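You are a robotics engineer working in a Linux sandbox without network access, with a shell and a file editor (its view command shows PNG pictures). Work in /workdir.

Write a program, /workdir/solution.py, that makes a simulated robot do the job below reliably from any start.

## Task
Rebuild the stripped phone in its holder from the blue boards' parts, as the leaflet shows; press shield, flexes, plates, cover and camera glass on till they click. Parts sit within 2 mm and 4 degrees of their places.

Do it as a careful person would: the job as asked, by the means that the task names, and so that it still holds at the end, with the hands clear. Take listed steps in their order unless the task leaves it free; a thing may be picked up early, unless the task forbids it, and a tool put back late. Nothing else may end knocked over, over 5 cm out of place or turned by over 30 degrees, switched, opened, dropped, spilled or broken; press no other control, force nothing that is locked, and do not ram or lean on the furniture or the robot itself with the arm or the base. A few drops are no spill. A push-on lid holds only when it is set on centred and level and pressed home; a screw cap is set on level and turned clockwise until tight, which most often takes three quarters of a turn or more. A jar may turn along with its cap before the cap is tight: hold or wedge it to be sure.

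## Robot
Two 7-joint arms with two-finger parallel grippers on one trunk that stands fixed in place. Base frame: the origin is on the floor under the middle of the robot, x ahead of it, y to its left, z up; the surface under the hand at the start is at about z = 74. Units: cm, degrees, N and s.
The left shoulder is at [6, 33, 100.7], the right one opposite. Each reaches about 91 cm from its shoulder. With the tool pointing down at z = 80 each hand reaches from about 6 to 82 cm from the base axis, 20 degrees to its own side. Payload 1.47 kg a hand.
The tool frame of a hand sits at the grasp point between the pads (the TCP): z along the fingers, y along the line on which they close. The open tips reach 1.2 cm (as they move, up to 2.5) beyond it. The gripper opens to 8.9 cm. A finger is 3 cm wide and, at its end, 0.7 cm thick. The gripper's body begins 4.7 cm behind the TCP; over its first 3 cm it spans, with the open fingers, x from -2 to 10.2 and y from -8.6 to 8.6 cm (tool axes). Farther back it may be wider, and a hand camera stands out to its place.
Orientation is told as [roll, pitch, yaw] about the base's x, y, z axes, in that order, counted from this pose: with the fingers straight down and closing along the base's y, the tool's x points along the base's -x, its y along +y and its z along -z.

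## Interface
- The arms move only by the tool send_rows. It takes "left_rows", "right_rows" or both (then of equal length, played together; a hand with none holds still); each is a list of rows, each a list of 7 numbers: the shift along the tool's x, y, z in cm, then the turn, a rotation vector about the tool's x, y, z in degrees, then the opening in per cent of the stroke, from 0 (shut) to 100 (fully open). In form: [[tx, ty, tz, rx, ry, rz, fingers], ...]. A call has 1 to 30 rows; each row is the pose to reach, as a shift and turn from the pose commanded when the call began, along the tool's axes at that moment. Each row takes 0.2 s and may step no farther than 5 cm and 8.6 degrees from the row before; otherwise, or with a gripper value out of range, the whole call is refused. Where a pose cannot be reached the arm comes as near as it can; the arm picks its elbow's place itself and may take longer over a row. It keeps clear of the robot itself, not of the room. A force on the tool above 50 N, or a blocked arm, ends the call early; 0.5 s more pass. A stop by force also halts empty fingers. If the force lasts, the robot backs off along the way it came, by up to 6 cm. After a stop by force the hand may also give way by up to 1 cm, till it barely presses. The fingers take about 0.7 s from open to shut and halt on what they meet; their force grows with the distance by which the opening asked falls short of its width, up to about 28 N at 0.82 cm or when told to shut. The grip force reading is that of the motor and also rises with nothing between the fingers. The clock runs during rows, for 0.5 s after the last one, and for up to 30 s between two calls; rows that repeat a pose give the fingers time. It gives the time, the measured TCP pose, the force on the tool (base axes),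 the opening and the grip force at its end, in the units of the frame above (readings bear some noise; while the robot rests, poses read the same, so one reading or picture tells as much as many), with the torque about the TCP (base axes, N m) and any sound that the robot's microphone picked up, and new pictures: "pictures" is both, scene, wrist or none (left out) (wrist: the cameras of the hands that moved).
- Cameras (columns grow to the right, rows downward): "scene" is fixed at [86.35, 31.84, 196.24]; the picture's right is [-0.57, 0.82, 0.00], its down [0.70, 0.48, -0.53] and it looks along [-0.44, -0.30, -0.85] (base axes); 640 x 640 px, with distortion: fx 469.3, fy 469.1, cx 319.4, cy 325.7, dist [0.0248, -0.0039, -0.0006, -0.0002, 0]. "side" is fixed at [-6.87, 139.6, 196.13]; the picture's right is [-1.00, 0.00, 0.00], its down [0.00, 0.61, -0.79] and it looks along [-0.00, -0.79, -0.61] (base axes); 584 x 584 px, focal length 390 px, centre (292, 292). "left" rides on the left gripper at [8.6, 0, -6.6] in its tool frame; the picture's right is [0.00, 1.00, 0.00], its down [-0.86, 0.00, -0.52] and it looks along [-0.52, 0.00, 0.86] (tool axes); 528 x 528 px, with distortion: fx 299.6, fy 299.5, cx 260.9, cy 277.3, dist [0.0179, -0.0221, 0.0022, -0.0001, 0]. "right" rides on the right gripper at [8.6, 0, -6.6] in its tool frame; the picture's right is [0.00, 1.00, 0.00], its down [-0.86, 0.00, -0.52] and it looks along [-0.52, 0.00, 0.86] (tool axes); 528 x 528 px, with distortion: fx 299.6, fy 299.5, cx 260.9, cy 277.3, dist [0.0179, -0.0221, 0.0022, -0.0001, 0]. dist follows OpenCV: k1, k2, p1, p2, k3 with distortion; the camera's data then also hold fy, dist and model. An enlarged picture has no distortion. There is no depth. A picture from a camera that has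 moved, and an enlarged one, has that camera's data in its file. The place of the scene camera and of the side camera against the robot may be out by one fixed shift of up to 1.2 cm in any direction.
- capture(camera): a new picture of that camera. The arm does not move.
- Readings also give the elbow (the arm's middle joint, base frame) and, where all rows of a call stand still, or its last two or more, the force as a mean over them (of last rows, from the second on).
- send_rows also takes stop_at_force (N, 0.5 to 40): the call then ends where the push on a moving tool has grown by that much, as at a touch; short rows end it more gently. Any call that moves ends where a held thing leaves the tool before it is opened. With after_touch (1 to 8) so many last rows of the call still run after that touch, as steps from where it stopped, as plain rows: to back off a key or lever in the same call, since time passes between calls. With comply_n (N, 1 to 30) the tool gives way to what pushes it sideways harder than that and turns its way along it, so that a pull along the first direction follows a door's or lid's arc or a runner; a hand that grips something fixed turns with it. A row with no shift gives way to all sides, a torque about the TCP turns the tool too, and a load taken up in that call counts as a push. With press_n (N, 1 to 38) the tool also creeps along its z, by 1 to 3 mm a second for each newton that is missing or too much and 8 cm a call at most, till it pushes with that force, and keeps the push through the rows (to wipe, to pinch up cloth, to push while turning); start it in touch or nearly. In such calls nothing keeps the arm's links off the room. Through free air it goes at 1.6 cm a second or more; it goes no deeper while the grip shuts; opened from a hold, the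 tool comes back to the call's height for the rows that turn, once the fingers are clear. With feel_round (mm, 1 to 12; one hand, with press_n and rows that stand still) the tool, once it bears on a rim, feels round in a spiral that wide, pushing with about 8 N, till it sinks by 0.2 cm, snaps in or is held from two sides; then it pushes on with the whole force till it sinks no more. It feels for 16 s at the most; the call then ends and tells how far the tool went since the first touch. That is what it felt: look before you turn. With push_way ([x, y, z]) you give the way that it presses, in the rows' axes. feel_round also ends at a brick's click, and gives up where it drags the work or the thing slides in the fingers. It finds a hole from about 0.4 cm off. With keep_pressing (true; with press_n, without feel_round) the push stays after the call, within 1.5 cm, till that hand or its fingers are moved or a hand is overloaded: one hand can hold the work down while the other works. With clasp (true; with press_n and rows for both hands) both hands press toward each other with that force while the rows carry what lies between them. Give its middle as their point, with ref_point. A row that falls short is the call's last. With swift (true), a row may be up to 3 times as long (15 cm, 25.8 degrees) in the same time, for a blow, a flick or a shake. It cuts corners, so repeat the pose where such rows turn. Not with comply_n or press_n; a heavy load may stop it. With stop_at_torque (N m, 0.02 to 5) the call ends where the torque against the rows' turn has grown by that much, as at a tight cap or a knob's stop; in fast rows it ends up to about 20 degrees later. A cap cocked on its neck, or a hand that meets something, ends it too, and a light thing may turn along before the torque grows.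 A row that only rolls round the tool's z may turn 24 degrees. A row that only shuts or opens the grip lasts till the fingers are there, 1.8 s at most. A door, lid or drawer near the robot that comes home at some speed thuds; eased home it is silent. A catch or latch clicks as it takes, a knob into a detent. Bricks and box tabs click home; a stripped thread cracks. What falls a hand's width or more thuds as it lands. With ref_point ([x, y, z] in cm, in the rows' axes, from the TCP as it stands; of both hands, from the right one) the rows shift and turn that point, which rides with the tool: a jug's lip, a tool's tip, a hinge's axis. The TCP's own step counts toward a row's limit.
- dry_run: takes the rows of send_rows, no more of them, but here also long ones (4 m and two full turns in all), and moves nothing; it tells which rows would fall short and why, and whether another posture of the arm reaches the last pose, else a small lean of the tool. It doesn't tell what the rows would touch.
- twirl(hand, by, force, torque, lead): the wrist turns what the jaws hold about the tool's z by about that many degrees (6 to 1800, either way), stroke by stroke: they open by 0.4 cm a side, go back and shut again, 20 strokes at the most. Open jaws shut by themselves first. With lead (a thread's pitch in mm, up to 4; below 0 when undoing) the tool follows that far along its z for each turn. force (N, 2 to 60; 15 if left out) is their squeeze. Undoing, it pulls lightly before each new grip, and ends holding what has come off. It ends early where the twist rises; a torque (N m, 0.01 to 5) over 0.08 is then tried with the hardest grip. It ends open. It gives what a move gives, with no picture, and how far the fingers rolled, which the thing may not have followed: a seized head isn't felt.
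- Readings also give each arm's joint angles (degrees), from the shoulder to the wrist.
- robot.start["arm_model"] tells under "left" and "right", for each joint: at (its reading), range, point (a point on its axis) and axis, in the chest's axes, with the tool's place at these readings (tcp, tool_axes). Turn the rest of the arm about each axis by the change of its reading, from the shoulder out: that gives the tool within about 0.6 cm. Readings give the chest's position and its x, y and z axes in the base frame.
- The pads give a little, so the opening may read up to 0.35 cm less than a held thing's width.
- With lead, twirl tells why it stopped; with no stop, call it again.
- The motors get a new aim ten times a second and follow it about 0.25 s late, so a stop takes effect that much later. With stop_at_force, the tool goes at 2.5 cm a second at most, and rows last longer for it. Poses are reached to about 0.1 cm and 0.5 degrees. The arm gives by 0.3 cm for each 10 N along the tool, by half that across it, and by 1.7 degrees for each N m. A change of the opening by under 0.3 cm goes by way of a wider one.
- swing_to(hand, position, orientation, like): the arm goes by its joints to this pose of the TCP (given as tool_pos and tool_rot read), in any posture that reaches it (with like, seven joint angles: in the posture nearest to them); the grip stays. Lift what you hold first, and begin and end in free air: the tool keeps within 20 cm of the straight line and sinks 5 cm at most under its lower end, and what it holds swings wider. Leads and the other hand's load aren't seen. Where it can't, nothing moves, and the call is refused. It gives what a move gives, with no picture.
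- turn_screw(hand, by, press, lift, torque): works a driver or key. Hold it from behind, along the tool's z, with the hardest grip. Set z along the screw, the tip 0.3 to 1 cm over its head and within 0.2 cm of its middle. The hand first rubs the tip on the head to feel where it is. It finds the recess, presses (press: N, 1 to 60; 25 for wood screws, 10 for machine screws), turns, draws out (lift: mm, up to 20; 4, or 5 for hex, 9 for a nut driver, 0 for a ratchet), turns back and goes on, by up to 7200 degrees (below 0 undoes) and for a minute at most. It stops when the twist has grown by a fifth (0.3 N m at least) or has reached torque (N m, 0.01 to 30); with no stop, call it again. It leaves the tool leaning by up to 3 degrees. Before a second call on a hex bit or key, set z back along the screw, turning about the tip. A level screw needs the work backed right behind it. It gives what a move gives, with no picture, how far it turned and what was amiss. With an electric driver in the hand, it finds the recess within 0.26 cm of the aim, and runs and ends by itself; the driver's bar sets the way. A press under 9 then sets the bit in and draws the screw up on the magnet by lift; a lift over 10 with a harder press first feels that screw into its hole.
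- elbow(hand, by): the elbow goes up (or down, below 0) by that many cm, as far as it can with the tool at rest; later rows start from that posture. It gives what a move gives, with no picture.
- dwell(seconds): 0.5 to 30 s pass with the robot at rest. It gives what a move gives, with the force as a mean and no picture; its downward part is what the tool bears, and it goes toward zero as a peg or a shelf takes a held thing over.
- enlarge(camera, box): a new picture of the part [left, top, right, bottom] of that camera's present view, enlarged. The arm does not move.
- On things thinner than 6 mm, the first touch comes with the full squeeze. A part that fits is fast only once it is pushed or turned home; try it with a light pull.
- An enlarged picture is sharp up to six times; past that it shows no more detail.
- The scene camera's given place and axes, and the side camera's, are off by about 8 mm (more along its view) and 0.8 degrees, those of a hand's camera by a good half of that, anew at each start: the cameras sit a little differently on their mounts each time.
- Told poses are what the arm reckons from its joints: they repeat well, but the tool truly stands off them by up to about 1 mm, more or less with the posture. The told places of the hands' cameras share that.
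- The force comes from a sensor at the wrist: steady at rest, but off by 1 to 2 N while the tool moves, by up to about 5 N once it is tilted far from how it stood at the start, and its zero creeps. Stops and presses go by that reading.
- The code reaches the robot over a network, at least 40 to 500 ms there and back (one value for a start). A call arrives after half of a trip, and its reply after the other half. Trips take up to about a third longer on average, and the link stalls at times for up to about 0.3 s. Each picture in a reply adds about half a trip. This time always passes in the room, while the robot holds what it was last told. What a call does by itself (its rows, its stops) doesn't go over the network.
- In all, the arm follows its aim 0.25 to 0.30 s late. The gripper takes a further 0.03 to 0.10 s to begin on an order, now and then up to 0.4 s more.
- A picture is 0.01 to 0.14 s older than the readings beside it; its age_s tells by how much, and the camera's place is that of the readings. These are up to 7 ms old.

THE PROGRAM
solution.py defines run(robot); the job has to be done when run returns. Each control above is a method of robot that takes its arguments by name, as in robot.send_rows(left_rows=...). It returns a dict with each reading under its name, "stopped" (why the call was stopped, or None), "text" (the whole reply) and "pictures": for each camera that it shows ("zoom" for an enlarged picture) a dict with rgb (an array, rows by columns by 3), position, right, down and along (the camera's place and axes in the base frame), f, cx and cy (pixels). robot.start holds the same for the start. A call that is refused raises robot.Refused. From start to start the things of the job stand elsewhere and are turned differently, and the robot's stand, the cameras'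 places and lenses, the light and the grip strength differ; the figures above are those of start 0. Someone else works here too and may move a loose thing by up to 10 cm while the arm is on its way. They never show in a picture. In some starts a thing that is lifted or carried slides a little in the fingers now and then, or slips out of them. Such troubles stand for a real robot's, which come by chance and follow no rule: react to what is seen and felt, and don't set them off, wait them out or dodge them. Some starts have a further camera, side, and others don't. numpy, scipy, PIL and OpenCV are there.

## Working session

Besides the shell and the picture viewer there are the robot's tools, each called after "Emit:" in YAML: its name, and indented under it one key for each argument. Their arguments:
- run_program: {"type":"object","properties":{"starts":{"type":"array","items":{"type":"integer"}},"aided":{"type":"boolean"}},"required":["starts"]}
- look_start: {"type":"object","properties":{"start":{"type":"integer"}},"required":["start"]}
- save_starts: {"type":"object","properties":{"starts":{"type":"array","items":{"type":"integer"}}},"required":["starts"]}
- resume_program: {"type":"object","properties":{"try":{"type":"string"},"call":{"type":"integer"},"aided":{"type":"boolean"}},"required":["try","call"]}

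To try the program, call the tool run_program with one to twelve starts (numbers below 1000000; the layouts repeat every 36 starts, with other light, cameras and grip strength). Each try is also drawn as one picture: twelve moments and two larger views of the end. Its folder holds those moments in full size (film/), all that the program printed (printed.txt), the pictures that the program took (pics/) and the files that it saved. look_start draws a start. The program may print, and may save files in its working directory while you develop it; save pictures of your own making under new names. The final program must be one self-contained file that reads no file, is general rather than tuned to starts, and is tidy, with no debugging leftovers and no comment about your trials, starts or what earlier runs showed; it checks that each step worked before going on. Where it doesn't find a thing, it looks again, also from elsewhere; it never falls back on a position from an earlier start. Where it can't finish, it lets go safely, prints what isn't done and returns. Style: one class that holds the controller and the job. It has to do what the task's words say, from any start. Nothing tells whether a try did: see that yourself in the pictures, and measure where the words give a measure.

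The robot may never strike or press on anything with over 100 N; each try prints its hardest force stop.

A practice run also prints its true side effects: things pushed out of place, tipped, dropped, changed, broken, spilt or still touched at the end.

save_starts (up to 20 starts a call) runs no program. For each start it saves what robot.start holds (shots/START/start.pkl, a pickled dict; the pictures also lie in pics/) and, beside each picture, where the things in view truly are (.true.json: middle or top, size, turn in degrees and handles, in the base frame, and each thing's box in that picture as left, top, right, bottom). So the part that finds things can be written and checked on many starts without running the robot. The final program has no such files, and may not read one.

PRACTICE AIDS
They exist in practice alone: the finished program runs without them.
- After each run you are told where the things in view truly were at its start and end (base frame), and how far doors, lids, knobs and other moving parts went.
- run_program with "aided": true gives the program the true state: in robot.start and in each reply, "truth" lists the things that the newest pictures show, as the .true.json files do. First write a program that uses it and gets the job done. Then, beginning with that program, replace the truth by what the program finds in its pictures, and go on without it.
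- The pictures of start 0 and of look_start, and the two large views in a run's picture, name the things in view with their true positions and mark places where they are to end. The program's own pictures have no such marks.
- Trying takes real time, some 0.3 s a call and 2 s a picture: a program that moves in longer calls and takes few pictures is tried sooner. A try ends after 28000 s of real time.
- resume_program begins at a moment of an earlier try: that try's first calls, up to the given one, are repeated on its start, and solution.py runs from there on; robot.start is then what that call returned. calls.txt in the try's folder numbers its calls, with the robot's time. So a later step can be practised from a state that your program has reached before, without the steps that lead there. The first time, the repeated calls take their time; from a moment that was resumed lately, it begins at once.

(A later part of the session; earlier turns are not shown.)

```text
TARGET [76.504  8.419 76.641]
#411 t521.8 l tip [76.503  8.394 76.762] yaw -90.2 tilt [ 0.1 -0.3] gap 3.29 7.3N F [-0.6, -0.6, 2.6] E [ 26  15 114] J [ 47  55 -30  94  16  -4  22] 
#412 t523.2 l tip [76.302  8.462 78.05 ] yaw -90.1 tilt [-0.3  0.1] gap 5.17 0.1N F [-0.5, -0.6, 0.8] E [ 26  15 114] J [ 48  54 -31  95  15  -2  21]  heard: snap
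  fit f155_camera_glass q=0.96 d=[ 0.015  0.027 -0.021 -0.011 -0.006  0.087] at [74.52   3.458 75.623] -89.89
  fit f156_camera_glass q=0.72 d=[-0.025 -0.05  -0.035 -0.     0.    -0.068] at [76.458  8.406 76.454] -90.16
  fit f157_camera_glass q=0.83 d=[ 0.041 -0.006 -0.293  0.     0.     0.541] at [76.452  8.391 76.196] -90.28
  fit f158_camera_glass q=0.47 d=[ 0.033  0.098  0.069  0.     0.    -2.968] at [76.658  6.954 76.558] -90.13
  fit f159_camera_glass q=0.46 d=[-0.    -0.    -0.149  0.     0.     0.342] at [76.508  9.832 76.34 ] -94.14
  fit f160_camera_glass q=0.41 d=[ 0.018 -0.016 -0.064  0.     0.    -0.554] at [75.29   8.516 76.425] -98.69
RESULT camera glass [-0.011 -0.056 -0.19 ]
#415 t525.2 l tip [76.438  8.422 77.723] yaw -90.1 tilt [-0.3  0.1] gap 0.0 20.5N F [-0.7, -0.6, 1.3] E [ 26  15 114] J [ 48  54 -31  94  15  -3  21] 
#416 t526.0 l tip [76.438  8.422 77.723] yaw -90.1 tilt [-0.3  0.1] gap 0.0 20.0N F [-0.7, -0.5, 1.4] E [ 26  15 114] J [ 48  54 -31  94  15  -3  21] 
#417 t528.3 l tip [76.468  8.402 76.853] yaw -90.1 tilt [-0.3  0.1] gap 0.0 21.8N F [-0.7, -0.7, 1.7] E [ 26  15 114] J [ 47  55 -30  94  15  -3  22] stopped in row 8 (left hand): the force on the tool changed by as much as w
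HEIGHT camera glass 0.085
#418 t531.0 l tip [76.527  8.381 76.81 ] yaw -90.1 tilt [ 0.3 -0.1] gap 0.0 21.4N F [-1.6, 0.3, 7.8] E [ 26  15 114] J [ 47  55 -30  94  16  -4  22] 
#419 t532.4 l tip [76.348  8.388 78.195] yaw -90.2 tilt [-0.1 -0. ] gap 0.0 20.5N F [-1.0, -0.3, 1.1] E [ 26  15 115] J [ 48  53 -31  95  15  -3  21] 
#420 t533.5 l tip [76.353  8.378 83.914] yaw -90.2 tilt [-0.2  0. ] gap 0.0 20.0N F [-0.9, -1.0, 0.8] E [ 24  16 118] J [ 50  47 -34  96  14   3  20] 
#421 t535.6 l tip [51.999 30.03  90.039] yaw -90.0 tilt [-13.8   0. ] gap 0.0 19.8N F [-0.5, -0.6, 1.0] E [  5  37 130] J [ 30 -15 -30 150 -32  14  28] 
The phone is rebuilt.
== end: state 421 t=535.6

start 5: the program ran to its end; ended at 547 s after 388 calls; force stops 0; side effects: none; picture: runs/021_start5/film.png
truly, at the start (base frame, cm): green main board middle [61.0, 29.2, 75.5], turned -84.0 degrees; blue dock board middle [47.4, -10.6, 75.5], turned -89.0 degrees; ear speaker middle [53.4, 29.5, 75.5], turned -84.0 degrees; front camera middle [53.9, 25.4, 75.6], turned -84.0 degrees; main camera middle [54.4, 21.2, 75.7], turned -84.0 degrees; wide camera middle [58.3, 21.6, 75.7], turned -84.0 degrees; speaker box middle [47.5, -16.0, 75.6], turned -89.0 degrees; coin motor middle [47.6, -20.4, 75.5], turned -89.0 degrees; headphone jack middle [47.7, -24.4, 75.6], turned -89.0 degrees; slim battery middle [53.5, -11.9, 75.5], turned -89.0 degrees; charging coil middle [52.9, -22.1, 75.4], turned -89.0 degrees; chip shield middle [62.5, 23.3, 75.3], turned -84.0 degrees; long flex middle [59.2, -13.0, 75.2], turned -89.0 degrees; battery flex middle [58.0, -22.6, 75.2], turned -89.0 degrees; board cover plate middle [68.1, 29.2, 75.4], turned -84.0 degrees; dock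 cover plate middle [69.7, 23.5, 75.4], turned -84.0 degrees
truly, at the end (base frame, cm): green main board middle [68.7, 12.3, 75.8], turned -90.0 degrees; blue dock board middle [69.5, 3.3, 75.9], turned -90.0 degrees; front camera middle [67.5, 14.5, 75.9], turned -90.0 degrees; main camera middle [71.5, 14.2, 76.0], turned -90.0 degrees; wide camera middle [71.5, 12.8, 76.0], turned -90.0 degrees; slim battery middle [69.2, 7.7, 75.9], turned -90.0 degrees; chip shield middle [68.7, 12.8, 76.0], turned -90.0 degrees; long flex middle [69.8, 7.7, 76.0], turned -91.0 degrees; board cover plate middle [68.8, 13.0, 76.4], turned -91.0 degrees; dock cover plate middle [69.5, 3.2, 76.4], turned -90.0 degrees; purple back cover middle [69.5, 8.5, 76.1], turned -90.0 degrees; camera glass middle [71.4, 13.5, 76.7], turned -90.0 degrees; fingerprint reader middle [59.2, 42.3, 75.5], turned -90.0 degrees; small blue parts board middle [65.3, 26.6, 74.6], turned -84.0 degrees; stop sleeve middle [63.5, 40.1, 75.3], turned -90.0 degrees; large blue parts board middle [59.1, -17.0, 75.0], turned -89.0 degrees
8  46 -34 112  -7 -13  39] 
  fit f095_camera_glass q=0.84 d=[-0.     0.037  0.     0.     0.    -0.009] at [71.505 13.675 77.157] -89.38
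  fit f096_camera_glass q=0.85 d=[-0.062 -0.049 -0.04   0.021 -0.009  0.048] at [69.474  8.659 75.653] -89.97
TARGET [71.388 13.711 76.624]
#378 t531.4 l tip [71.354 13.604 76.669] yaw -89.9 tilt [-0.1 -0.1] gap 3.27 6.0N F [0.3, -0.7, 0.4] E [ 25  17 118] J [ 48  46 -34 113  -7 -14  39] 
#379 t533.0 l tip [71.182 13.739 78.051] yaw -89.8 tilt [-0.1 -0.1] gap 5.16 0.1N F [0.2, -0.5, -0.7] E [ 24  17 119] J [ 48  44 -34 113  -7 -13  39] 
  fit f097_camera_glass q=0.89 d=[ 0.049 -0.077 -0.046  0.036  0.006  0.057] at [69.447  8.548 75.646] -89.96
  fit f098_camera_glass q=0.76 d=[-0.036 -0.076 -0.039 -0.    -0.    -0.409] at [71.312 13.636 76.533] -90.16
  fit f099_camera_glass q=0.95 d=[ 0.033 -0.001 -0.348  0.     0.     0.493] at [71.287 13.617 76.224] -89.99
  fit f100_camera_glass q=0.59 d=[-0.144 -0.084 -0.023  0.     0.    -1.327] at [71.388 12.334 76.549] -84.49
  fit f101_camera_glass q=0.42 d=[-0.022  0.056 -0.026  0.     0.     1.637] at [69.994 13.722 76.546] -88.85
  fit f102_camera_glass q=0.45 d=[-0.051 -0.096 -0.303  0.     0.     4.172] at [71.296 15.058 76.269] -89.97
RESULT camera glass [-0.016 -0.102 -0.238]
#382 t535.3 l tip [71.292 13.655 77.836] yaw -89.8 tilt [ 0.  -0.1] gap 0.0 19.7N F [0.3, -0.3, -0.3] E [ 24  17 119] J [ 48  44 -34 113  -7 -13  39] 
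#383 t536.3 l tip [71.292 13.645 77.846] yaw -89.8 tilt [ 0.  -0.1] gap 0.0 20.2N F [0.2, -0.1, -0.4] E [ 24  17 119] J [ 48  44 -34 113  -7 -13  39] 
#384 t538.9 l tip [71.258 13.575 76.815] yaw -89.8 tilt [-0.1 -0.1] gap 0.0 18.8N F [0.5, -0.4, 0.1] E [ 24  17 118] J [ 48  46 -34 113  -6 -14  39] stopped in row 9 (left hand): the force on the tool changed by as much as w heard: snap
HEIGHT camera glass 0.016
#385 t541.6 l tip [71.327 13.555 76.74 ] yaw -89.9 tilt [ 0.3 -0.4] gap 0.0 19.0N F [-2.1, 0.0, 7.9] E [ 24  17 118] J [ 48  46 -34 113  -6 -15  39] 
#386 t543.2 l tip [71.188 13.595 78.055] yaw -89.8 tilt [-0.1 -0.1] gap 0.0 19.7N F [0.2, -0.2, -0.3] E [ 24  17 119] J [ 48  44 -34 114  -7 -13  38] 
#387 t544.5 l tip [71.202 13.635 84.026] yaw -89.8 tilt [ 0.  -0.1] gap 0.0 20.3N F [0.5, -0.4, -0.4] E [ 22  19 122] J [ 50  36 -36 115  -8  -7  36] 
#388 t546.6 l tip [51.959 30.009 90.039] yaw -89.9 tilt [-14.    0.2] gap 0.0 20.1N F [0.2, -0.4, -0.4] E [  5  37 130] J [ 30 -15 -29 150 -32  14  28] 
The phone is rebuilt.
== end: state 388 t=546.6

start 6: the program ran to its end; ended at 504 s after 328 calls; force stops 0; side effects: none; picture: runs/021_start6/film.png
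truly, at the start (base frame, cm): green main board middle [65.7, 30.9, 75.5], turned -91.0 degrees; blue dock board middle [55.4, -13.9, 75.5], turned -70.0 degrees; ear speaker middle [58.3, 32.2, 75.5], turned -91.0 degrees; front camera middle [58.2, 28.0, 75.6], turned -91.0 degrees; main camera middle [58.1, 23.8, 75.7], turned -91.0 degrees; wide camera middle [62.0, 23.7, 75.7], turned -91.0 degrees; speaker box middle [57.2, -18.9, 75.6], turned -70.0 degrees; coin motor middle [58.7, -23.1, 75.5], turned -70.0 degrees; headphone jack middle [60.1, -26.9, 75.6], turned -70.0 degrees; slim battery middle [61.5, -13.2, 75.5], turned -70.0 degrees; charging coil middle [64.3, -23.0, 75.4], turned -70.0 degrees; chip shield middle [66.4, 24.9, 75.3], turned -91.0 degrees; long flex middle [67.3, -12.3, 75.2], turned -70.0 degrees; battery flex middle [69.2, -21.9, 75.2], turned -70.0 degrees; board cover plate middle [72.7, 29.9, 75.4], turned -91.0 degrees; dock cover plate middle [73.6, 24.1, 75.4], turned -91.0 degrees
truly, at the end (base frame, cm): green main board middle [68.7, 12.4, 75.8], turned -90.0 degrees; blue dock board middle [69.6, 3.3, 75.9], turned -89.0 degrees; ear speaker middle [69.3, 14.4, 75.9], turned -90.0 degrees; main camera middle [71.5, 14.3, 76.0], turned -90.0 degrees; wide camera middle [71.5, 12.8, 76.0], turned -90.0 degrees; speaker box middle [67.5, 3.3, 75.9], turned -90.0 degrees; coin motor middle [71.6, 3.9, 75.9], turned -90.0 degrees; slim battery middle [69.2, 7.7, 75.9], turned -90.0 degrees; charging coil middle [68.1, 7.6, 76.2], turned -94.0 degrees; chip shield middle [68.7, 12.9, 76.0], turned -91.0 degrees; long flex middle [69.0, 0.2, 75.5], turned -81.0 degrees; battery flex middle [67.6, 10.5, 76.0], turned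 -88.0 degrees; board cover plate middle [72.7, 29.9, 75.4], turned -91.0 degrees; dock cover plate middle [73.6, 24.1, 75.4], turned -91.0 degrees; purple back cover middle [76.4, -13.3, 75.8], turned -70.0 degrees; camera glass middle [80.2, 27.6, 75.5], turned -91.0 degrees
 -53  76  40  17  27] 
  fit f110_long_flex q=0.80 d=[-0.419 -0.037  0.     0.     0.    -0.102] at [71.814  8.401 75.705] -90.33
#318 t488.1 r tip [71.6    8.471 76.433] yaw -90.4 tilt [0.1 0.3] gap 8.61 0.7N F [-0.2, -0.1, 0.3] E [ 19  -7 105] J [ 71  76 -53  74  40  17  28] stopped in row 5 (right hand): the force on the tool changed by as much as 
#319 t489.6 r tip [71.868  8.258 76.405] yaw -90.4 tilt [ 0.1 -0.3] gap 7.52 0.6N F [0.1, -0.1, 0.8] E [ 19  -7 105] J [ 71  75 -53  75  40  17  28] 
#320 t491.1 r tip [71.864  8.322 77.744] yaw -90.3 tilt [ 0.  -0.4] gap 7.52 0.2N F [-0.1, -0.1, -1.1] E [ 19  -7 106] J [ 72  74 -54  75  39  18  28] 
GRIP long flex None
#321 t492.7 r tip [71.626  8.336 77.503] yaw -90.3 tilt [ 0.  -0.4] gap 8.61 0.1N F [-0.1, -0.2, -1.0] E [ 19  -7 106] J [ 71  74 -54  75  39  18  28] 
#322 t493.8 r tip [71.605  8.351 77.473] yaw -90.3 tilt [-0.3 -0. ] gap 8.61 0.1N F [-0.6, -0.2, -1.0] E [ 19  -7 106] J [ 71  74 -53  75  39  18  28] 
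  fit f111_long_flex q=0.76 d=[ 0.351 -0.001  0.     0.     0.     0.1  ] at [71.811  8.05  75.705] -90.23
  fit f112_long_flex q=0.77 d=[-0.089  0.002  0.046  0.     0.    -0.47 ] at [71.816  8.041 75.751] -90.23
  fit f113_long_flex q=0.57 d=[-0.055  0.145  0.078  0.     0.     0.746] at [71.16   8.753 75.782] -90.54
  fit f114_long_flex q=0.74 d=[-0.274 -0.049 -0.021  0.     0.    -0.459] at [71.815  9.525 75.683] -90.22
  fit f115_long_flex q=0.59 d=[0.145 0.067 0.016 0.    0.    1.527] at [70.975  7.153 75.721] -91.29
#324 t496.6 r tip [71.686  8.113 76.433] yaw -90.2 tilt [0.  0.4] gap 8.61 0.1N F [-0.5, 0.5, -0.5] E [ 20  -7 105] J [ 71  75 -52  75  40  16  28] stopped in row 5 (right hand): the force on the tool changed by as much as 
#325 t498.3 r tip [71.847  7.913 76.328] yaw -90.2 tilt [-0.1 -0.4] gap 7.49 0.0N F [-0.6, -1.0, 0.1] E [ 19  -7 105] J [ 71  75 -53  75  39  17  28] 
#326 t499.7 r tip [71.86   7.993 77.734] yaw -90.2 tilt [-0.1 -0.4] gap 7.52 0.1N F [0.1, 0.0, -0.7] E [ 19  -7 106] J [ 72  73 -53  76  39  18  28] 
GRIP long flex None
Stopped: the long flex does not go home
#327 t501.2 r tip [71.797  8.05  83.904] yaw -90.2 tilt [-0.2 -0.5] gap 7.52 0.0N F [-0.3, 0.1, -0.7] E [ 18  -7 110] J [ 73  67 -56  78  36  22  26] 
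#328 t503.9 r tip [ 51.996 -30.053  90.036] yaw -90.1 tilt [-13.9  -0.1] gap 7.52 0.2N F [-0.1, 0.0, -0.7] E [  5 -36 130] J [ 28 -13 -28 150 -30  12  27] 
Not fitted: long flex, dock plate, board plate, back cover, camera glass
== end: state 328 t=503.9

start 7: the program ran to its end; ended at 476 s after 388 calls; force stops 0; side effects: none; picture: runs/021_start7/film.png
truly, at the start (base frame, cm): green main board middle [66.6, 31.2, 75.5], turned -93.0 degrees; blue dock board middle [56.0, -12.7, 75.5], turned -80.0 degrees; ear speaker middle [59.1, 32.7, 75.5], turned -93.0 degrees; front camera middle [58.9, 28.5, 75.6], turned -93.0 degrees; main camera middle [58.7, 24.4, 75.7], turned -93.0 degrees; wide camera middle [62.6, 24.2, 75.7], turned -93.0 degrees; speaker box middle [56.9, -18.0, 75.6], turned -80.0 degrees; coin motor middle [57.6, -22.3, 75.5], turned -80.0 degrees; headphone jack middle [58.3, -26.3, 75.6], turned -80.0 degrees; slim battery middle [62.1, -13.0, 75.5], turned -80.0 degrees; charging coil middle [63.1, -23.2, 75.4], turned -80.0 degrees; chip shield middle [67.1, 25.1, 75.3], turned -93.0 degrees; long flex middle [67.9, -13.2, 75.2], turned -80.0 degrees; battery flex middle [68.2, -22.9, 75.2], turned -80.0 degrees; board cover plate middle [73.5, 30.0, 75.4], turned -93.0 degrees; dock cover plate middle [74.2, 24.2, 75.4], turned -93.0 degrees
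truly, at the end (base frame, cm): green main board middle [68.8, 12.4, 75.8], turned -90.0 degrees; blue dock board middle [69.6, 3.3, 75.9], turned -90.0 degrees; ear speaker middle [69.4, 14.5, 75.9], turned -90.0 degrees; main camera middle [71.5, 14.3, 76.0], turned -90.0 degrees; wide camera middle [71.5, 12.8, 76.0], turned -90.0 degrees; slim battery middle [69.2, 7.7, 75.9], turned -90.0 degrees; chip shield middle [68.8, 12.9, 76.0], turned -90.0 degrees; long flex middle [69.8, 7.7, 76.0], turned -90.0 degrees; board cover plate middle [68.8, 13.0, 76.4], turned -90.0 degrees; dock cover plate middle [69.5, 3.2, 76.4], turned -90.0 degrees; purple back cover middle [69.5, 8.5, 76.1], turned -90.0 degrees; camera glass middle [71.5, 13.5, 76.7], turned -90.0 degrees; fingerprint reader middle [59.2, 42.3, 75.5], turned -90.0 degrees; stop sleeve middle [63.5, 40.1, 75.3], turned -90.0 degrees; earpiece middle [59.2, 47.3, 75.5], turned -90.0 degrees; thumb nut middle [68.2, 39.5, 75.2], turned -90.0 degrees
45  45 -25 112  22 -14  10] 
  fit f095_camera_glass q=0.79 d=[-0.006  0.019 -0.     0.    -0.    -0.083] at [71.493 13.637 76.986] -89.98
  fit f096_camera_glass q=0.92 d=[ 0.029 -0.007  0.02   0.004 -0.039  0.04 ] at [69.461  8.55  75.501] -89.79
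TARGET [71.391 13.546 76.476]
#378 t462.6 l tip [71.443 13.511 76.552] yaw -89.9 tilt [0.1 0. ] gap 3.28 5.9N F [-0.7, -0.1, 0.8] E [ 25  17 118] J [ 45  46 -25 111  22 -15  10] 
#379 t464.7 l tip [71.255 13.592 77.945] yaw -89.5 tilt [ 0.2 -0.1] gap 5.17 0.0N F [-0.5, -0.1, -0.3] E [ 24  17 118] J [ 47  44 -26 112  23 -13  10] 
  fit f097_camera_glass q=0.93 d=[ 0.064 -0.014 -0.018  0.023 -0.102 -0.033] at [69.454  8.515 75.462] -89.86
  fit f098_camera_glass q=0.75 d=[-0.022  0.046 -0.017 -0.    -0.    -0.161] at [71.442 13.538 76.331] -90.01
  fit f099_camera_glass q=0.87 d=[-0.011 -0.082 -0.234  0.     0.     0.804] at [71.414 13.528 76.113] -89.78
  fit f100_camera_glass q=0.40 d=[-0.068  0.008 -0.067  0.     0.    -2.033] at [71.496 12.184 76.28 ] -85.30
  fit f101_camera_glass q=0.36 d=[ 0.01  -0.1   -0.156  0.     0.     5.925] at [71.446 14.97  76.192] -91.97
  fit f102_camera_glass q=0.37 d=[-0.023  0.201  0.105  0.     0.    -4.679] at [70.799 13.624 76.452] -98.92
RESULT camera glass [-0.013  0.018  0.072]
#382 t466.0 l tip [71.417 13.569 77.67 ] yaw -89.8 tilt [ 0.3 -0.1] gap 0.0 19.8N F [-0.3, 0.2, -0.1] E [ 24  17 118] J [ 46  44 -26 112  23 -14  10] 
#383 t466.8 l tip [71.382 13.529 77.649] yaw -89.8 tilt [ 0.2 -0.1] gap 0.0 19.5N F [-0.5, -0.1, -0.2] E [ 24  17 118] J [ 46  44 -26 112  23 -14  10] 
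#384 t469.1 l tip [71.442 13.504 76.679] yaw -89.7 tilt [0.2 0. ] gap 0.0 19.1N F [-0.6, 0.0, -0.1] E [ 25  17 118] J [ 45  46 -25 111  23 -14  10] stopped in row 9 (left hand): the force on the tool changed by as much as w heard: snap
HEIGHT camera glass 0.067
#385 t471.7 l tip [71.506 13.459 76.647] yaw -89.8 tilt [ 0.9 -0.3] gap 0.0 18.3N F [-1.2, -0.6, 7.4] E [ 25  17 118] J [ 45  46 -25 111  23 -16  10] 
#386 t473.1 l tip [71.332 13.614 77.889] yaw -89.7 tilt [0.2 0. ] gap 0.0 19.8N F [-0.6, -0.1, -0.4] E [ 24  17 118] J [ 46  44 -26 112  23 -14   9] 
#387 t474.4 l tip [71.312 13.579 84.019] yaw -89.8 tilt [ 0.2 -0.1] gap 0.0 19.0N F [-0.2, 0.1, -0.1] E [ 21  18 121] J [ 53  37 -34 114  23  -6   8] 
#388 t476.2 l tip [51.984 30.007 89.989] yaw -90.2 tilt [-14.1  -0.3] gap 0.0 19.2N F [0.0, 0.1, -0.3] E [  5  36 130] J [ 24 -14 -23 150 -25  13  23] 
The phone is rebuilt.
== end: state 388 t=476.2

start 8: the program ran to its end; ended at 511 s after 404 calls; force stops 0; side effects: none; picture: runs/021_start8/film.png
truly, at the start (base frame, cm): green main board middle [64.8, 24.8, 75.5], turned -87.0 degrees; blue dock board middle [62.9, -14.1, 75.5], turned -107.0 degrees; ear speaker middle [57.3, 25.5, 75.5], turned -87.0 degrees; front camera middle [57.5, 21.3, 75.6], turned -87.0 degrees; main camera middle [57.8, 17.1, 75.7], turned -87.0 degrees; wide camera middle [61.7, 17.4, 75.7], turned -87.0 degrees; speaker box middle [61.3, -19.3, 75.6], turned -107.0 degrees; coin motor middle [60.0, -23.5, 75.5], turned -107.0 degrees; headphone jack middle [58.8, -27.3, 75.6], turned -107.0 degrees; slim battery middle [68.2, -17.2, 75.5], turned -107.0 degrees; charging coil middle [64.5, -26.8, 75.4], turned -107.0 degrees; chip shield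 middle [66.0, 18.8, 75.3], turned -87.0 degrees; long flex middle [73.3, -20.1, 75.2], turned -107.0 degrees; battery flex middle [69.1, -28.8, 75.2], turned -107.0 degrees; board cover plate middle [71.9, 24.4, 75.4], turned -87.0 degrees; dock cover plate middle [73.2, 18.6, 75.4], turned -87.0 degrees
truly, at the end (base frame, cm): green main board middle [73.7, 7.3, 75.8], turned -91.0 degrees; blue dock board middle [74.5, -1.8, 75.9], turned -91.0 degrees; ear speaker middle [74.2, 9.4, 75.9], turned -90.0 degrees; front camera middle [72.4, 9.4, 75.9], turned -91.0 degrees; main camera middle [76.4, 9.2, 76.0], turned -90.0 degrees; wide camera middle [76.4, 7.7, 76.0], turned -90.0 degrees; slim battery middle [74.1, 2.7, 75.9], turned -90.0 degrees; chip shield middle [73.7, 7.8, 76.0], turned -90.0 degrees; board cover plate middle [73.7, 7.9, 76.4], turned -88.0 degrees; dock cover plate middle [74.5, -1.8, 76.4], turned -90.0 degrees; purple back cover middle [74.5, 3.5, 76.1], turned -90.0 degrees; camera glass middle [76.4, 8.5, 76.7], turned -87.0 degrees; fingerprint reader middle [64.2, 37.3, 75.5], turned -90.0 degrees; earpiece middle [64.2, 42.3, 75.5], turned -90.0 degrees; stop sleeve middle [68.5, 35.1, 75.3], turned -90.0 degrees; stop sleeve middle [68.5, 39.9, 75.3], turned -90.0 degrees
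 J [ 48  55 -33  94   1  -2  39] stopped in row 9 (left hand): the force on the tool changed by as much as w
HEIGHT camera glass 0.122
#393 t496.1 l tip [76.372  8.525 76.824] yaw -87.5 tilt [-0.2 -0.1] gap 0.0 16.2N F [-1.4, -1.0, 1.7] E [ 26  15 114] J [ 48  55 -33  94   1  -2  38]  heard: snap
#394 t497.4 l tip [76.352  8.578 78.134] yaw -87.5 tilt [-0.2  0. ] gap 0.0 18.2N F [-0.9, -0.6, 1.0] E [ 25  15 115] J [ 48  53 -33  95   0  -1  38] 
#395 t499.0 l tip [75.499  8.538 79.014] yaw -87.5 tilt [-0.2 -0.1] gap 8.89 0.1N F [-0.9, -0.5, 1.0] E [ 25  15 115] J [ 48  53 -33  95   0  -1  38] 
  fit f109_camera_glass q=0.98 d=[-0.012 -0.068 -0.08  -0.04   0.047  0.032] at [74.459  3.537 75.691] -89.94
  fit f110_camera_glass q=0.79 d=[ 0.055 -0.075 -0.041  0.    -0.     1.926] at [76.336  8.485 76.553] -87.92
  fit f111_camera_glass q=0.81 d=[ 0.016 -0.034 -0.312  0.     0.    -0.76 ] at [76.328  8.473 76.282] -87.68
  fit f112_camera_glass q=0.45 d=[-0.006  0.03  -0.114  0.     0.    -1.528] at [76.441  7.15  76.48 ] -84.79
  fit f113_camera_glass q=0.45 d=[ 0.028  0.091 -0.034  0.     0.    -2.522] at [76.303  9.917 76.56 ] -89.44
  fit f114_camera_glass q=0.45 d=[ 0.028 -0.041 -0.041  0.     0.    -2.915] at [77.572  9.861 76.553] -89.84
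RESULT camera glass [ 0.055 -0.075  1.926]
#398 t500.5 l tip [76.312  8.446 77.829] yaw -87.8 tilt [0.2 0. ] gap 0.0 3.3N F [-1.9, -1.5, 0.9] E [ 26  15 115] J [ 48  54 -33  95   1  -2  38] 
#399 t501.4 l tip [76.317  8.464 77.757] yaw -87.9 tilt [0.1 0. ] gap 0.0 18.3N F [-1.2, -0.7, 1.0] E [ 26  15 115] J [ 48  54 -33  95   0  -2  38] 
#400 t503.7 l tip [76.317  8.474 76.827] yaw -87.9 tilt [0.1 0. ] gap 0.0 16.1N F [-1.1, -0.6, 1.6] E [ 26  15 114] J [ 48  55 -33  95   1  -3  38] stopped in row 9 (left hand): the force on the tool changed by as much as w
HEIGHT camera glass 0.039
#401 t506.4 l tip [76.401  8.455 76.786] yaw -87.9 tilt [ 0.8 -0.2] gap 0.0 16.2N F [-1.0, -0.4, 8.3] E [ 26  15 114] J [ 48  56 -33  95   1  -4  39] 
#402 t507.8 l tip [76.222  8.475 78.189] yaw -87.9 tilt [0.2 0. ] gap 0.0 17.4N F [-1.2, -0.6, 0.9] E [ 25  15 115] J [ 49  53 -33  96   1  -2  38] 
#403 t508.8 l tip [76.157  8.514 83.897] yaw -87.9 tilt [0.1 0. ] gap 0.0 17.4N F [-1.1, -0.4, 0.6] E [ 24  17 118] J [ 50  46 -34  97  -1   3  36] 
#404 t511.0 l tip [51.949 30.024 90.009] yaw -90.0 tilt [-13.8   0.1] gap 0.0 17.6N F [-0.8, -0.4, 0.6] E [  4  37 130] J [ 29 -15 -28 150 -30  13  27] 
The phone is rebuilt.
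== end: state 404 t=511.0

start 9: the program ran to its end; ended at 438 s after 361 calls; force stops 0; side effects: none; picture: runs/021_start9/film.png
truly, at the start (base frame, cm): green main board middle [60.7, 31.2, 75.5], turned -88.0 degrees; blue dock board middle [59.3, -5.0, 75.5], turned -103.0 degrees; ear speaker middle [53.1, 32.1, 75.5], turned -88.0 degrees; front camera middle [53.3, 27.9, 75.6], turned -88.0 degrees; main camera middle [53.5, 23.7, 75.7], turned -88.0 degrees; wide camera middle [57.4, 23.9, 75.7], turned -88.0 degrees; speaker box middle [58.1, -10.2, 75.6], turned -103.0 degrees; coin motor middle [57.2, -14.5, 75.5], turned -103.0 degrees; headphone jack middle [56.3, -18.4, 75.6], turned -103.0 degrees; slim battery middle [64.9, -7.6, 75.5], turned -103.0 degrees; charging coil middle [62.0, -17.4, 75.4], turned -103.0 degrees; chip shield middle [61.7, 25.2, 75.3], turned -88.0 degrees; long flex middle [70.2, -10.0, 75.2], turned -103.0 degrees; battery flex middle [66.7, -19.1, 75.2], turned -103.0 degrees; board cover plate middle [67.7, 30.7, 75.4], turned -88.0 degrees; dock cover plate middle [68.9, 24.9, 75.4], turned -88.0 degrees
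truly, at the end (base frame, cm): green main board middle [68.7, 12.4, 75.8], turned -90.0 degrees; blue dock board middle [69.5, 3.3, 75.9], turned -90.0 degrees; ear speaker middle [69.3, 14.5, 75.9], turned -90.0 degrees; front camera middle [67.5, 14.5, 75.9], turned -89.0 degrees; main camera middle [71.4, 14.3, 76.0], turned -90.0 degrees; wide camera middle [71.5, 12.7, 76.0], turned -90.0 degrees; speaker box middle [67.5, 3.3, 75.9], turned -90.0 degrees; slim battery middle [69.2, 7.7, 75.9], turned -90.0 degrees; charging coil middle [68.3, 6.9, 76.2], turned -90.0 degrees; chip shield middle [68.7, 12.9, 76.0], turned -90.0 degrees; long flex middle [70.2, -10.0, 75.2], turned -103.0 degrees; battery flex middle [66.7, -18.9, 75.4], turned -106.0 degrees; board cover plate middle [67.7, 30.7, 75.4], turned -88.0 degrees; dock cover plate middle [68.9, 24.9, 75.4], turned -88.0 degrees; purple back cover middle [77.3, -15.7, 75.8], turned -103.0 degrees; camera glass middle [75.3, 28.8, 75.5], turned -88.0 degrees
 -64] 
#347 t421.0 r tip [69.052 14.267 79.664] yaw 3.6 tilt [-0.1  0.1] gap 1.93 0.0N F [1.7, 2.6, 2.1] E [ 35 -27 101] J [  2  86  73  48 -35  53 -63] 
GRIP battery flex None
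#348 t422.4 r tip [68.994 14.228 76.803] yaw 3.6 tilt [-0.1  0.1] gap 2.9 0.0N F [1.4, 2.6, 1.4] E [ 35 -27 100] J [  3  88  72  47 -35  51 -64] 
#349 t423.3 r tip [69.104 14.238 76.823] yaw 3.6 tilt [-0.1  0.1] gap 2.9 0.0N F [1.5, 2.5, 1.6] E [ 35 -26 100] J [  3  88  72  46 -35  52 -65] 
  fit f180_battery_flex q=0.84 d=[-0.02   0.002  0.     0.     0.    -0.016] at [69.097 14.185 73.891] 3.42
#351 t424.7 r tip [69.191 14.143 76.404] yaw 3.5 tilt [ 0.  -0.1] gap 2.9 0.8N F [1.9, 2.6, 3.3] E [ 35 -26 100] J [  3  89  72  46 -35  51 -65] stopped in row 2 (right hand): the force on the tool changed by as much as 
#352 t426.0 r tip [69.055 14.218 76.374] yaw 3.6 tilt [-0.1 -0. ] gap 1.93 0.0N F [1.4, 2.1, 1.7] E [ 35 -26 100] J [  3  88  71  46 -35  51 -65] 
#353 t427.6 r tip [69.015 14.228 79.634] yaw 3.6 tilt [-0.1 -0. ] gap 1.93 0.1N F [1.8, 2.5, 1.4] E [ 35 -27 102] J [  2  85  72  48 -34  52 -63] 
GRIP battery flex None
#354 t428.6 r tip [68.96  14.203 76.774] yaw 3.3 tilt [ 0. -0.] gap 2.9 0.1N F [1.3, 2.6, 1.7] E [ 35 -27 100] J [  2  88  71  48 -34  50 -64] 
#355 t429.5 r tip [69.1   14.203 76.794] yaw 3.3 tilt [ 0. -0.] gap 2.9 0.1N F [1.7, 2.7, 1.8] E [ 35 -27 100] J [  3  88  71  47 -34  51 -65] 
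  fit f181_battery_flex q=0.88 d=[ 0.008 -0.009  0.     0.     0.     0.048] at [69.105 14.176 73.891] 3.47
#357 t430.8 r tip [69.154 14.213 76.424] yaw 3.2 tilt [ 0.  -0.1] gap 2.9 0.0N F [1.6, 2.7, 2.6] E [ 35 -26 100] J [  3  88  70  46 -34  50 -65] stopped in row 2 (right hand): the force on the tool changed by as much as 
#358 t432.1 r tip [69.033 14.142 76.395] yaw 3.8 tilt [ 0. -0.] gap 1.93 0.0N F [1.4, 2.4, 1.7] E [ 35 -26 100] J [  3  88  71  46 -34  51 -66] 
#359 t433.7 r tip [69.086 14.142 79.615] yaw 3.8 tilt [ 0.  -0.1] gap 1.93 0.0N F [1.6, 2.4, 1.8] E [ 35 -27 102] J [  2  85  71  48 -33  52 -64] 
GRIP battery flex None
Stopped: the battery flex does not go home
#360 t434.9 r tip [69.011 14.192 84.035] yaw 3.9 tilt [0. 0.] gap 1.93 0.1N F [1.8, 2.6, 1.6] E [ 35 -27 104] J [  2  81  71  48 -32  55 -62] 
#361 t437.9 r tip [ 51.997 -30.001  90.026] yaw -90.1 tilt [-13.8   0.2] gap 1.93 0.2N F [0.9, 1.3, 0.6] E [  4 -36 130] J [ 23 -14 -22 151 -26  13  24] 
Not fitted: battery flex, long flex, dock plate, board plate, back cover, camera glass
== end: state 361 t=437.9

start 10: the program ran to its end; ended at 503 s after 408 calls; force stops 0; side effects: none; picture: runs/021_start10/film.png
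truly, at the start (base frame, cm): green main board middle [64.7, 26.4, 75.5], turned -97.0 degrees; blue dock board middle [62.1, -10.5, 75.5], turned -106.0 degrees; ear speaker middle [57.4, 28.6, 75.5], turned -97.0 degrees; front camera middle [56.9, 24.4, 75.6], turned -97.0 degrees; main camera middle [56.4, 20.2, 75.7], turned -97.0 degrees; wide camera middle [60.2, 19.7, 75.7], turned -97.0 degrees; speaker box middle [60.6, -15.7, 75.6], turned -106.0 degrees; coin motor middle [59.4, -19.9, 75.5], turned -106.0 degrees; headphone jack middle [58.3, -23.8, 75.6], turned -106.0 degrees; slim battery middle [67.5, -13.5, 75.5], turned -106.0 degrees; charging coil middle [64.0, -23.1, 75.4], turned -106.0 degrees; chip shield middle [64.8, 20.4, 75.3], turned -97.0 degrees; long flex middle [72.6, -16.3, 75.2], turned -106.0 degrees; battery flex middle [68.6, -25.1, 75.2], turned -106.0 degrees; board cover plate middle [71.6, 24.8, 75.4], turned -97.0 degrees; dock cover plate middle [71.8, 18.9, 75.4], turned -97.0 degrees
truly, at the end (base frame, cm): green main board middle [73.7, 7.3, 75.8], turned -90.0 degrees; blue dock board middle [74.5, -1.8, 75.9], turned -90.0 degrees; front camera middle [72.4, 9.4, 75.9], turned -90.0 degrees; main camera middle [76.4, 9.2, 76.0], turned -90.0 degrees; wide camera middle [76.4, 7.7, 76.0], turned -92.0 degrees; slim battery middle [74.1, 2.6, 75.9], turned -90.0 degrees; charging coil middle [73.2, 1.7, 76.2], turned -90.0 degrees; chip shield middle [73.7, 7.8, 76.0], turned -90.0 degrees; long flex middle [74.8, 2.7, 76.0], turned -90.0 degrees; board cover plate middle [73.7, 7.9, 76.4], turned -89.0 degrees; dock cover plate middle [74.5, -1.8, 76.4], turned -91.0 degrees; purple back cover middle [74.5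, 3.5, 76.1], turned -90.0 degrees; camera glass middle [76.4, 8.4, 76.7], turned -90.0 degrees; fingerprint reader middle [64.2, 37.3, 75.5], turned -90.0 degrees; earpiece middle [64.2, 42.3, 75.5], turned -90.0 degrees; stop sleeve middle [68.5, 35.1, 75.3], turned -90.0 degrees
15 114] J [ 49  56 -31  93  25  -3  14] 
  fit f105_camera_glass q=0.81 d=[-0.002 -0.005  0.    -0.     0.    -0.032] at [76.517  8.448 77.209] -90.00
  fit f106_camera_glass q=0.88 d=[-0.03  -0.007 -0.01   0.013  0.001  0.1  ] at [74.524  3.569 75.605] -89.83
TARGET [76.532  8.495 76.624]
#398 t488.6 l tip [76.571  8.513 76.622] yaw -90.0 tilt [-0.1 -0.1] gap 3.33 8.0N F [0.6, 1.0, 0.4] E [ 26  15 113] J [ 48  56 -30  93  25  -3  14] 
#399 t490.8 l tip [76.401  8.464 78.067] yaw -89.9 tilt [ 0.  -0.1] gap 5.12 0.1N F [0.6, 0.5, 0.0] E [ 25  15 114] J [ 49  55 -31  94  25  -2  14] 
  fit f107_camera_glass q=0.89 d=[ 0.04   0.018 -0.047 -0.014  0.064  0.124] at [74.549  3.499 75.568] -89.80
  fit f108_camera_glass q=0.66 d=[ 0.012 -0.089 -0.023 -0.     0.    -0.255] at [76.407  8.415 76.455] -90.27
  fit f109_camera_glass q=0.88 d=[ 0.024 -0.008 -0.237  0.     0.     0.616] at [76.387  8.403 76.241] -90.13
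  fit f110_camera_glass q=0.45 d=[-0.107  0.003  0.016  0.     0.    -0.928] at [76.486  7.134 76.495] -84.36
  fit f111_camera_glass q=0.42 d=[ 0.035 -0.052 -0.084  0.     0.     5.249] at [76.439  9.849 76.394] -92.82
  fit f112_camera_glass q=0.52 d=[ 0.038 -0.038 -0.035  0.     0.     0.726] at [77.658  8.389 76.444] -90.02
RESULT camera glass [ 0.024 -0.109 -0.116]
#402 t492.6 l tip [76.432  8.413 77.826] yaw -90.0 tilt [ 0.  -0.1] gap 0.0 21.5N F [0.4, 0.4, 0.1] E [ 25  15 114] J [ 49  55 -31  94  25  -2  14] 
#403 t493.4 l tip [76.432  8.413 77.826] yaw -90.0 tilt [ 0.  -0.1] gap 0.0 21.9N F [0.3, 0.5, 0.0] E [ 25  15 114] J [ 49  55 -31  94  25  -2  14] 
#404 t495.7 l tip [76.418  8.413 76.845] yaw -90.0 tilt [-0.1 -0.1] gap 0.0 21.8N F [0.5, 0.6, 0.3] E [ 26  15 113] J [ 49  56 -31  94  25  -3  14] stopped in row 8 (left hand): the force on the tool changed by as much as w heard: snap
HEIGHT camera glass 0.074
#405 t498.3 l tip [76.507  8.417 76.822] yaw -90.0 tilt [ 0.5 -0.3] gap 0.0 20.9N F [-1.8, 0.9, 7.9] E [ 26  15 113] J [ 48  56 -30  94  25  -4  14] 
#406 t499.7 l tip [76.258  8.473 78.085] yaw -90.0 tilt [-0.1 -0.1] gap 0.0 21.5N F [0.4, 0.4, 0.2] E [ 25  15 114] J [ 49  54 -31  95  24  -2  14] 
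#407 t500.9 l tip [76.292  8.433 84.036] yaw -90.0 tilt [ 0.  -0.1] gap 0.0 21.7N F [0.4, 0.4, -0.1] E [ 23  15 117] J [ 53  48 -36  96  23   3  14] 
#408 t503.1 l tip [51.954 30.    90.019] yaw -90.0 tilt [-13.9  -0. ] gap 0.0 20.8N F [0.8, 0.4, 0.5] E [  5  37 130] J [ 30 -15 -29 150 -31  14  28] 
The phone is rebuilt.
== end: state 408 t=503.1

start 11: the program ran to its end; ended at 566 s after 434 calls; force stops 0; side effects: none; picture: runs/021_start11/film.png
truly, at the start (base frame, cm): green main board middle [69.6, 21.7, 75.5], turned -96.0 degrees; blue dock board middle [55.5, -19.3, 75.5], turned -85.0 degrees; ear speaker middle [62.3, 23.6, 75.5], turned -96.0 degrees; front camera middle [61.9, 19.4, 75.6], turned -96.0 degrees; main camera middle [61.5, 15.2, 75.7], turned -96.0 degrees; wide camera middle [65.3, 14.8, 75.7], turned -96.0 degrees; speaker box middle [56.0, -24.7, 75.6], turned -85.0 degrees; coin motor middle [56.4, -29.0, 75.5], turned -85.0 degrees; headphone jack middle [56.7, -33.0, 75.6], turned -85.0 degrees; slim battery middle [61.6, -20.1, 75.5], turned -85.0 degrees; charging coil middle [61.8, -30.4, 75.4], turned -85.0 degrees; chip shield middle [69.8, 15.6, 75.3], turned -96.0 degrees; long flex middle [67.4, -20.8, 75.2], turned -85.0 degrees; battery flex middle [66.8, -30.5, 75.2], turned -85.0 degrees; board cover plate middle [76.5, 20.2, 75.4], turned -96.0 degrees; dock cover plate middle [77.0, 14.3, 75.4], turned -96.0 degrees
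truly, at the end (base frame, cm): green main board middle [73.7, 2.3, 75.8], turned -90.0 degrees; ear speaker middle [74.3, 4.5, 75.9], turned -90.0 degrees; front camera middle [72.4, 4.5, 75.9], turned -90.0 degrees; main camera middle [76.5, 4.2, 76.0], turned -90.0 degrees; wide camera middle [76.4, 2.7, 76.0], turned -90.0 degrees; slim battery middle [74.2, -2.3, 75.9], turned -90.0 degrees; chip shield middle [73.7, 2.8, 76.0], turned -90.0 degrees; board cover plate middle [73.7, 2.9, 76.4], turned -92.0 degrees; dock cover plate middle [74.5, -6.8, 76.4], turned -90.0 degrees; purple back cover middle [74.5, -1.5, 76.1], turned -90.0 degrees; camera glass middle [76.4, 3.5, 76.7], turned -90.0 degrees; fingerprint reader middle [64.2, 32.3, 75.5], turned -90.0 degrees; earpiece middle [64.2, 37.3, 75.5], turned -90.0 degrees; stop sleeve middle [68.5, 30.1, 75.3], turned -90.0 degrees; selfie camera middle [64.2, 42.3, 75.5], turned -90.0 degrees; large blue parts board middle [67.5, -24.8, 75.0], turned -85.0 degrees
p [83.764 17.289 77.163] yaw -95.3 tilt [ 0.2 -0.1] gap 3.28 10.6N F [-0.2, -0.1, -0.3] E [ 32  25 112] J [ 19  57 -10  82   3  -3   9] 
GRIP camera glass [ 0.007 -0.031  0.092]
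#420 t548.0 l tip [76.413  3.427 77.112] yaw -90.2 tilt [ 0.1 -0.4] gap 3.28 10.1N F [-0.3, 0.0, -0.4] E [ 25  13 112] J [ 52  59 -34  88  13   1  29] 
#421 t548.9 l tip [76.433  3.445 77.112] yaw -90.3 tilt [ 0.1 -0.4] gap 3.28 10.7N F [0.1, 0.0, -0.3] E [ 25  13 112] J [ 52  59 -34  88  13   1  29] 
  fit f104_camera_glass q=0.85 d=[-0.003  0.016  0.     0.    -0.     0.112] at [76.479  3.449 77.12 ] -90.21
  fit f105_camera_glass q=0.92 d=[-0.055 -0.07   0.064 -0.002 -0.005  0.098] at [74.459 -1.454 75.717] -90.03
TARGET [76.367  3.517 76.632]
#424 t550.6 l tip [76.363  3.517 76.632] yaw -90.3 tilt [0.1 0.2] gap 3.28 10.4N F [-0.2, -0.3, 0.1] E [ 25  13 112] J [ 53  60 -34  88  13   1  30]  heard: snap
#425 t552.8 l tip [76.216  3.5   78.018] yaw -90.3 tilt [0.1 0.1] gap 5.12 0.1N F [0.0, -0.2, -0.2] E [ 25  13 113] J [ 53  58 -35  89  13   2  29] 
  fit f106_camera_glass q=0.96 d=[-0.004 -0.05   0.013 -0.019  0.029  0.14 ] at [74.479 -1.505 75.666] -89.99
  fit f107_camera_glass q=0.85 d=[-0.024 -0.008 -0.03  -0.    -0.    -0.242] at [76.398  3.495 76.488] -90.32
RESULT camera glass [-0.024 -0.008 -0.242]
#428 t554.8 l tip [76.447  3.52  77.807] yaw -90.3 tilt [0.1 0.1] gap 0.0 20.4N F [0.1, 0.0, -0.3] E [ 25  13 112] J [ 53  58 -35  88  13   2  29] 
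#429 t555.6 l tip [76.447  3.52  77.807] yaw -90.3 tilt [0.1 0.1] gap 0.0 20.6N F [0.1, -0.2, -0.2] E [ 25  13 112] J [ 53  58 -35  88  13   2  29] 
#430 t557.9 l tip [76.357  3.5   76.867] yaw -90.3 tilt [0.1 0.1] gap 0.0 22.1N F [0.1, -0.1, 0.5] E [ 25  13 112] J [ 53  59 -34  88  13   1  30] stopped in row 8 (left hand): the force on the tool changed by as much as w
HEIGHT camera glass 0.104
#431 t560.6 l tip [76.442  3.463 76.773] yaw -90.3 tilt [ 0.6 -0.1] gap 0.0 21.8N F [-1.8, 0.5, 7.6] E [ 25  13 112] J [ 53  60 -34  88  14   0  30] 
#432 t562.1 l tip [76.307  3.584 78.047] yaw -90.3 tilt [0.1 0.1] gap 0.0 21.1N F [-0.2, -0.3, -0.2] E [ 25  13 113] J [ 53  58 -35  89  13   2  29] 
#433 t563.3 l tip [76.327  3.55  84.017] yaw -90.3 tilt [0.1 0.1] gap 0.0 20.5N F [0.1, -0.1, 0.1] E [ 23  14 116] J [ 55  51 -37  90  12   7  28] 
#434 t565.5 l tip [51.999 29.976 90.009] yaw -89.9 tilt [-14.   -0.1] gap 0.0 20.4N F [0.3, -0.1, -0.5] E [  5  37 130] J [ 29 -15 -29 150 -30  13  28] 
The phone is rebuilt.
== end: state 434 t=565.5

start 12: the program ran to its end; ended at 490 s after 388 calls; force stops 1, the hardest at 50 N; side effects: none; picture: runs/021_start12/film.png
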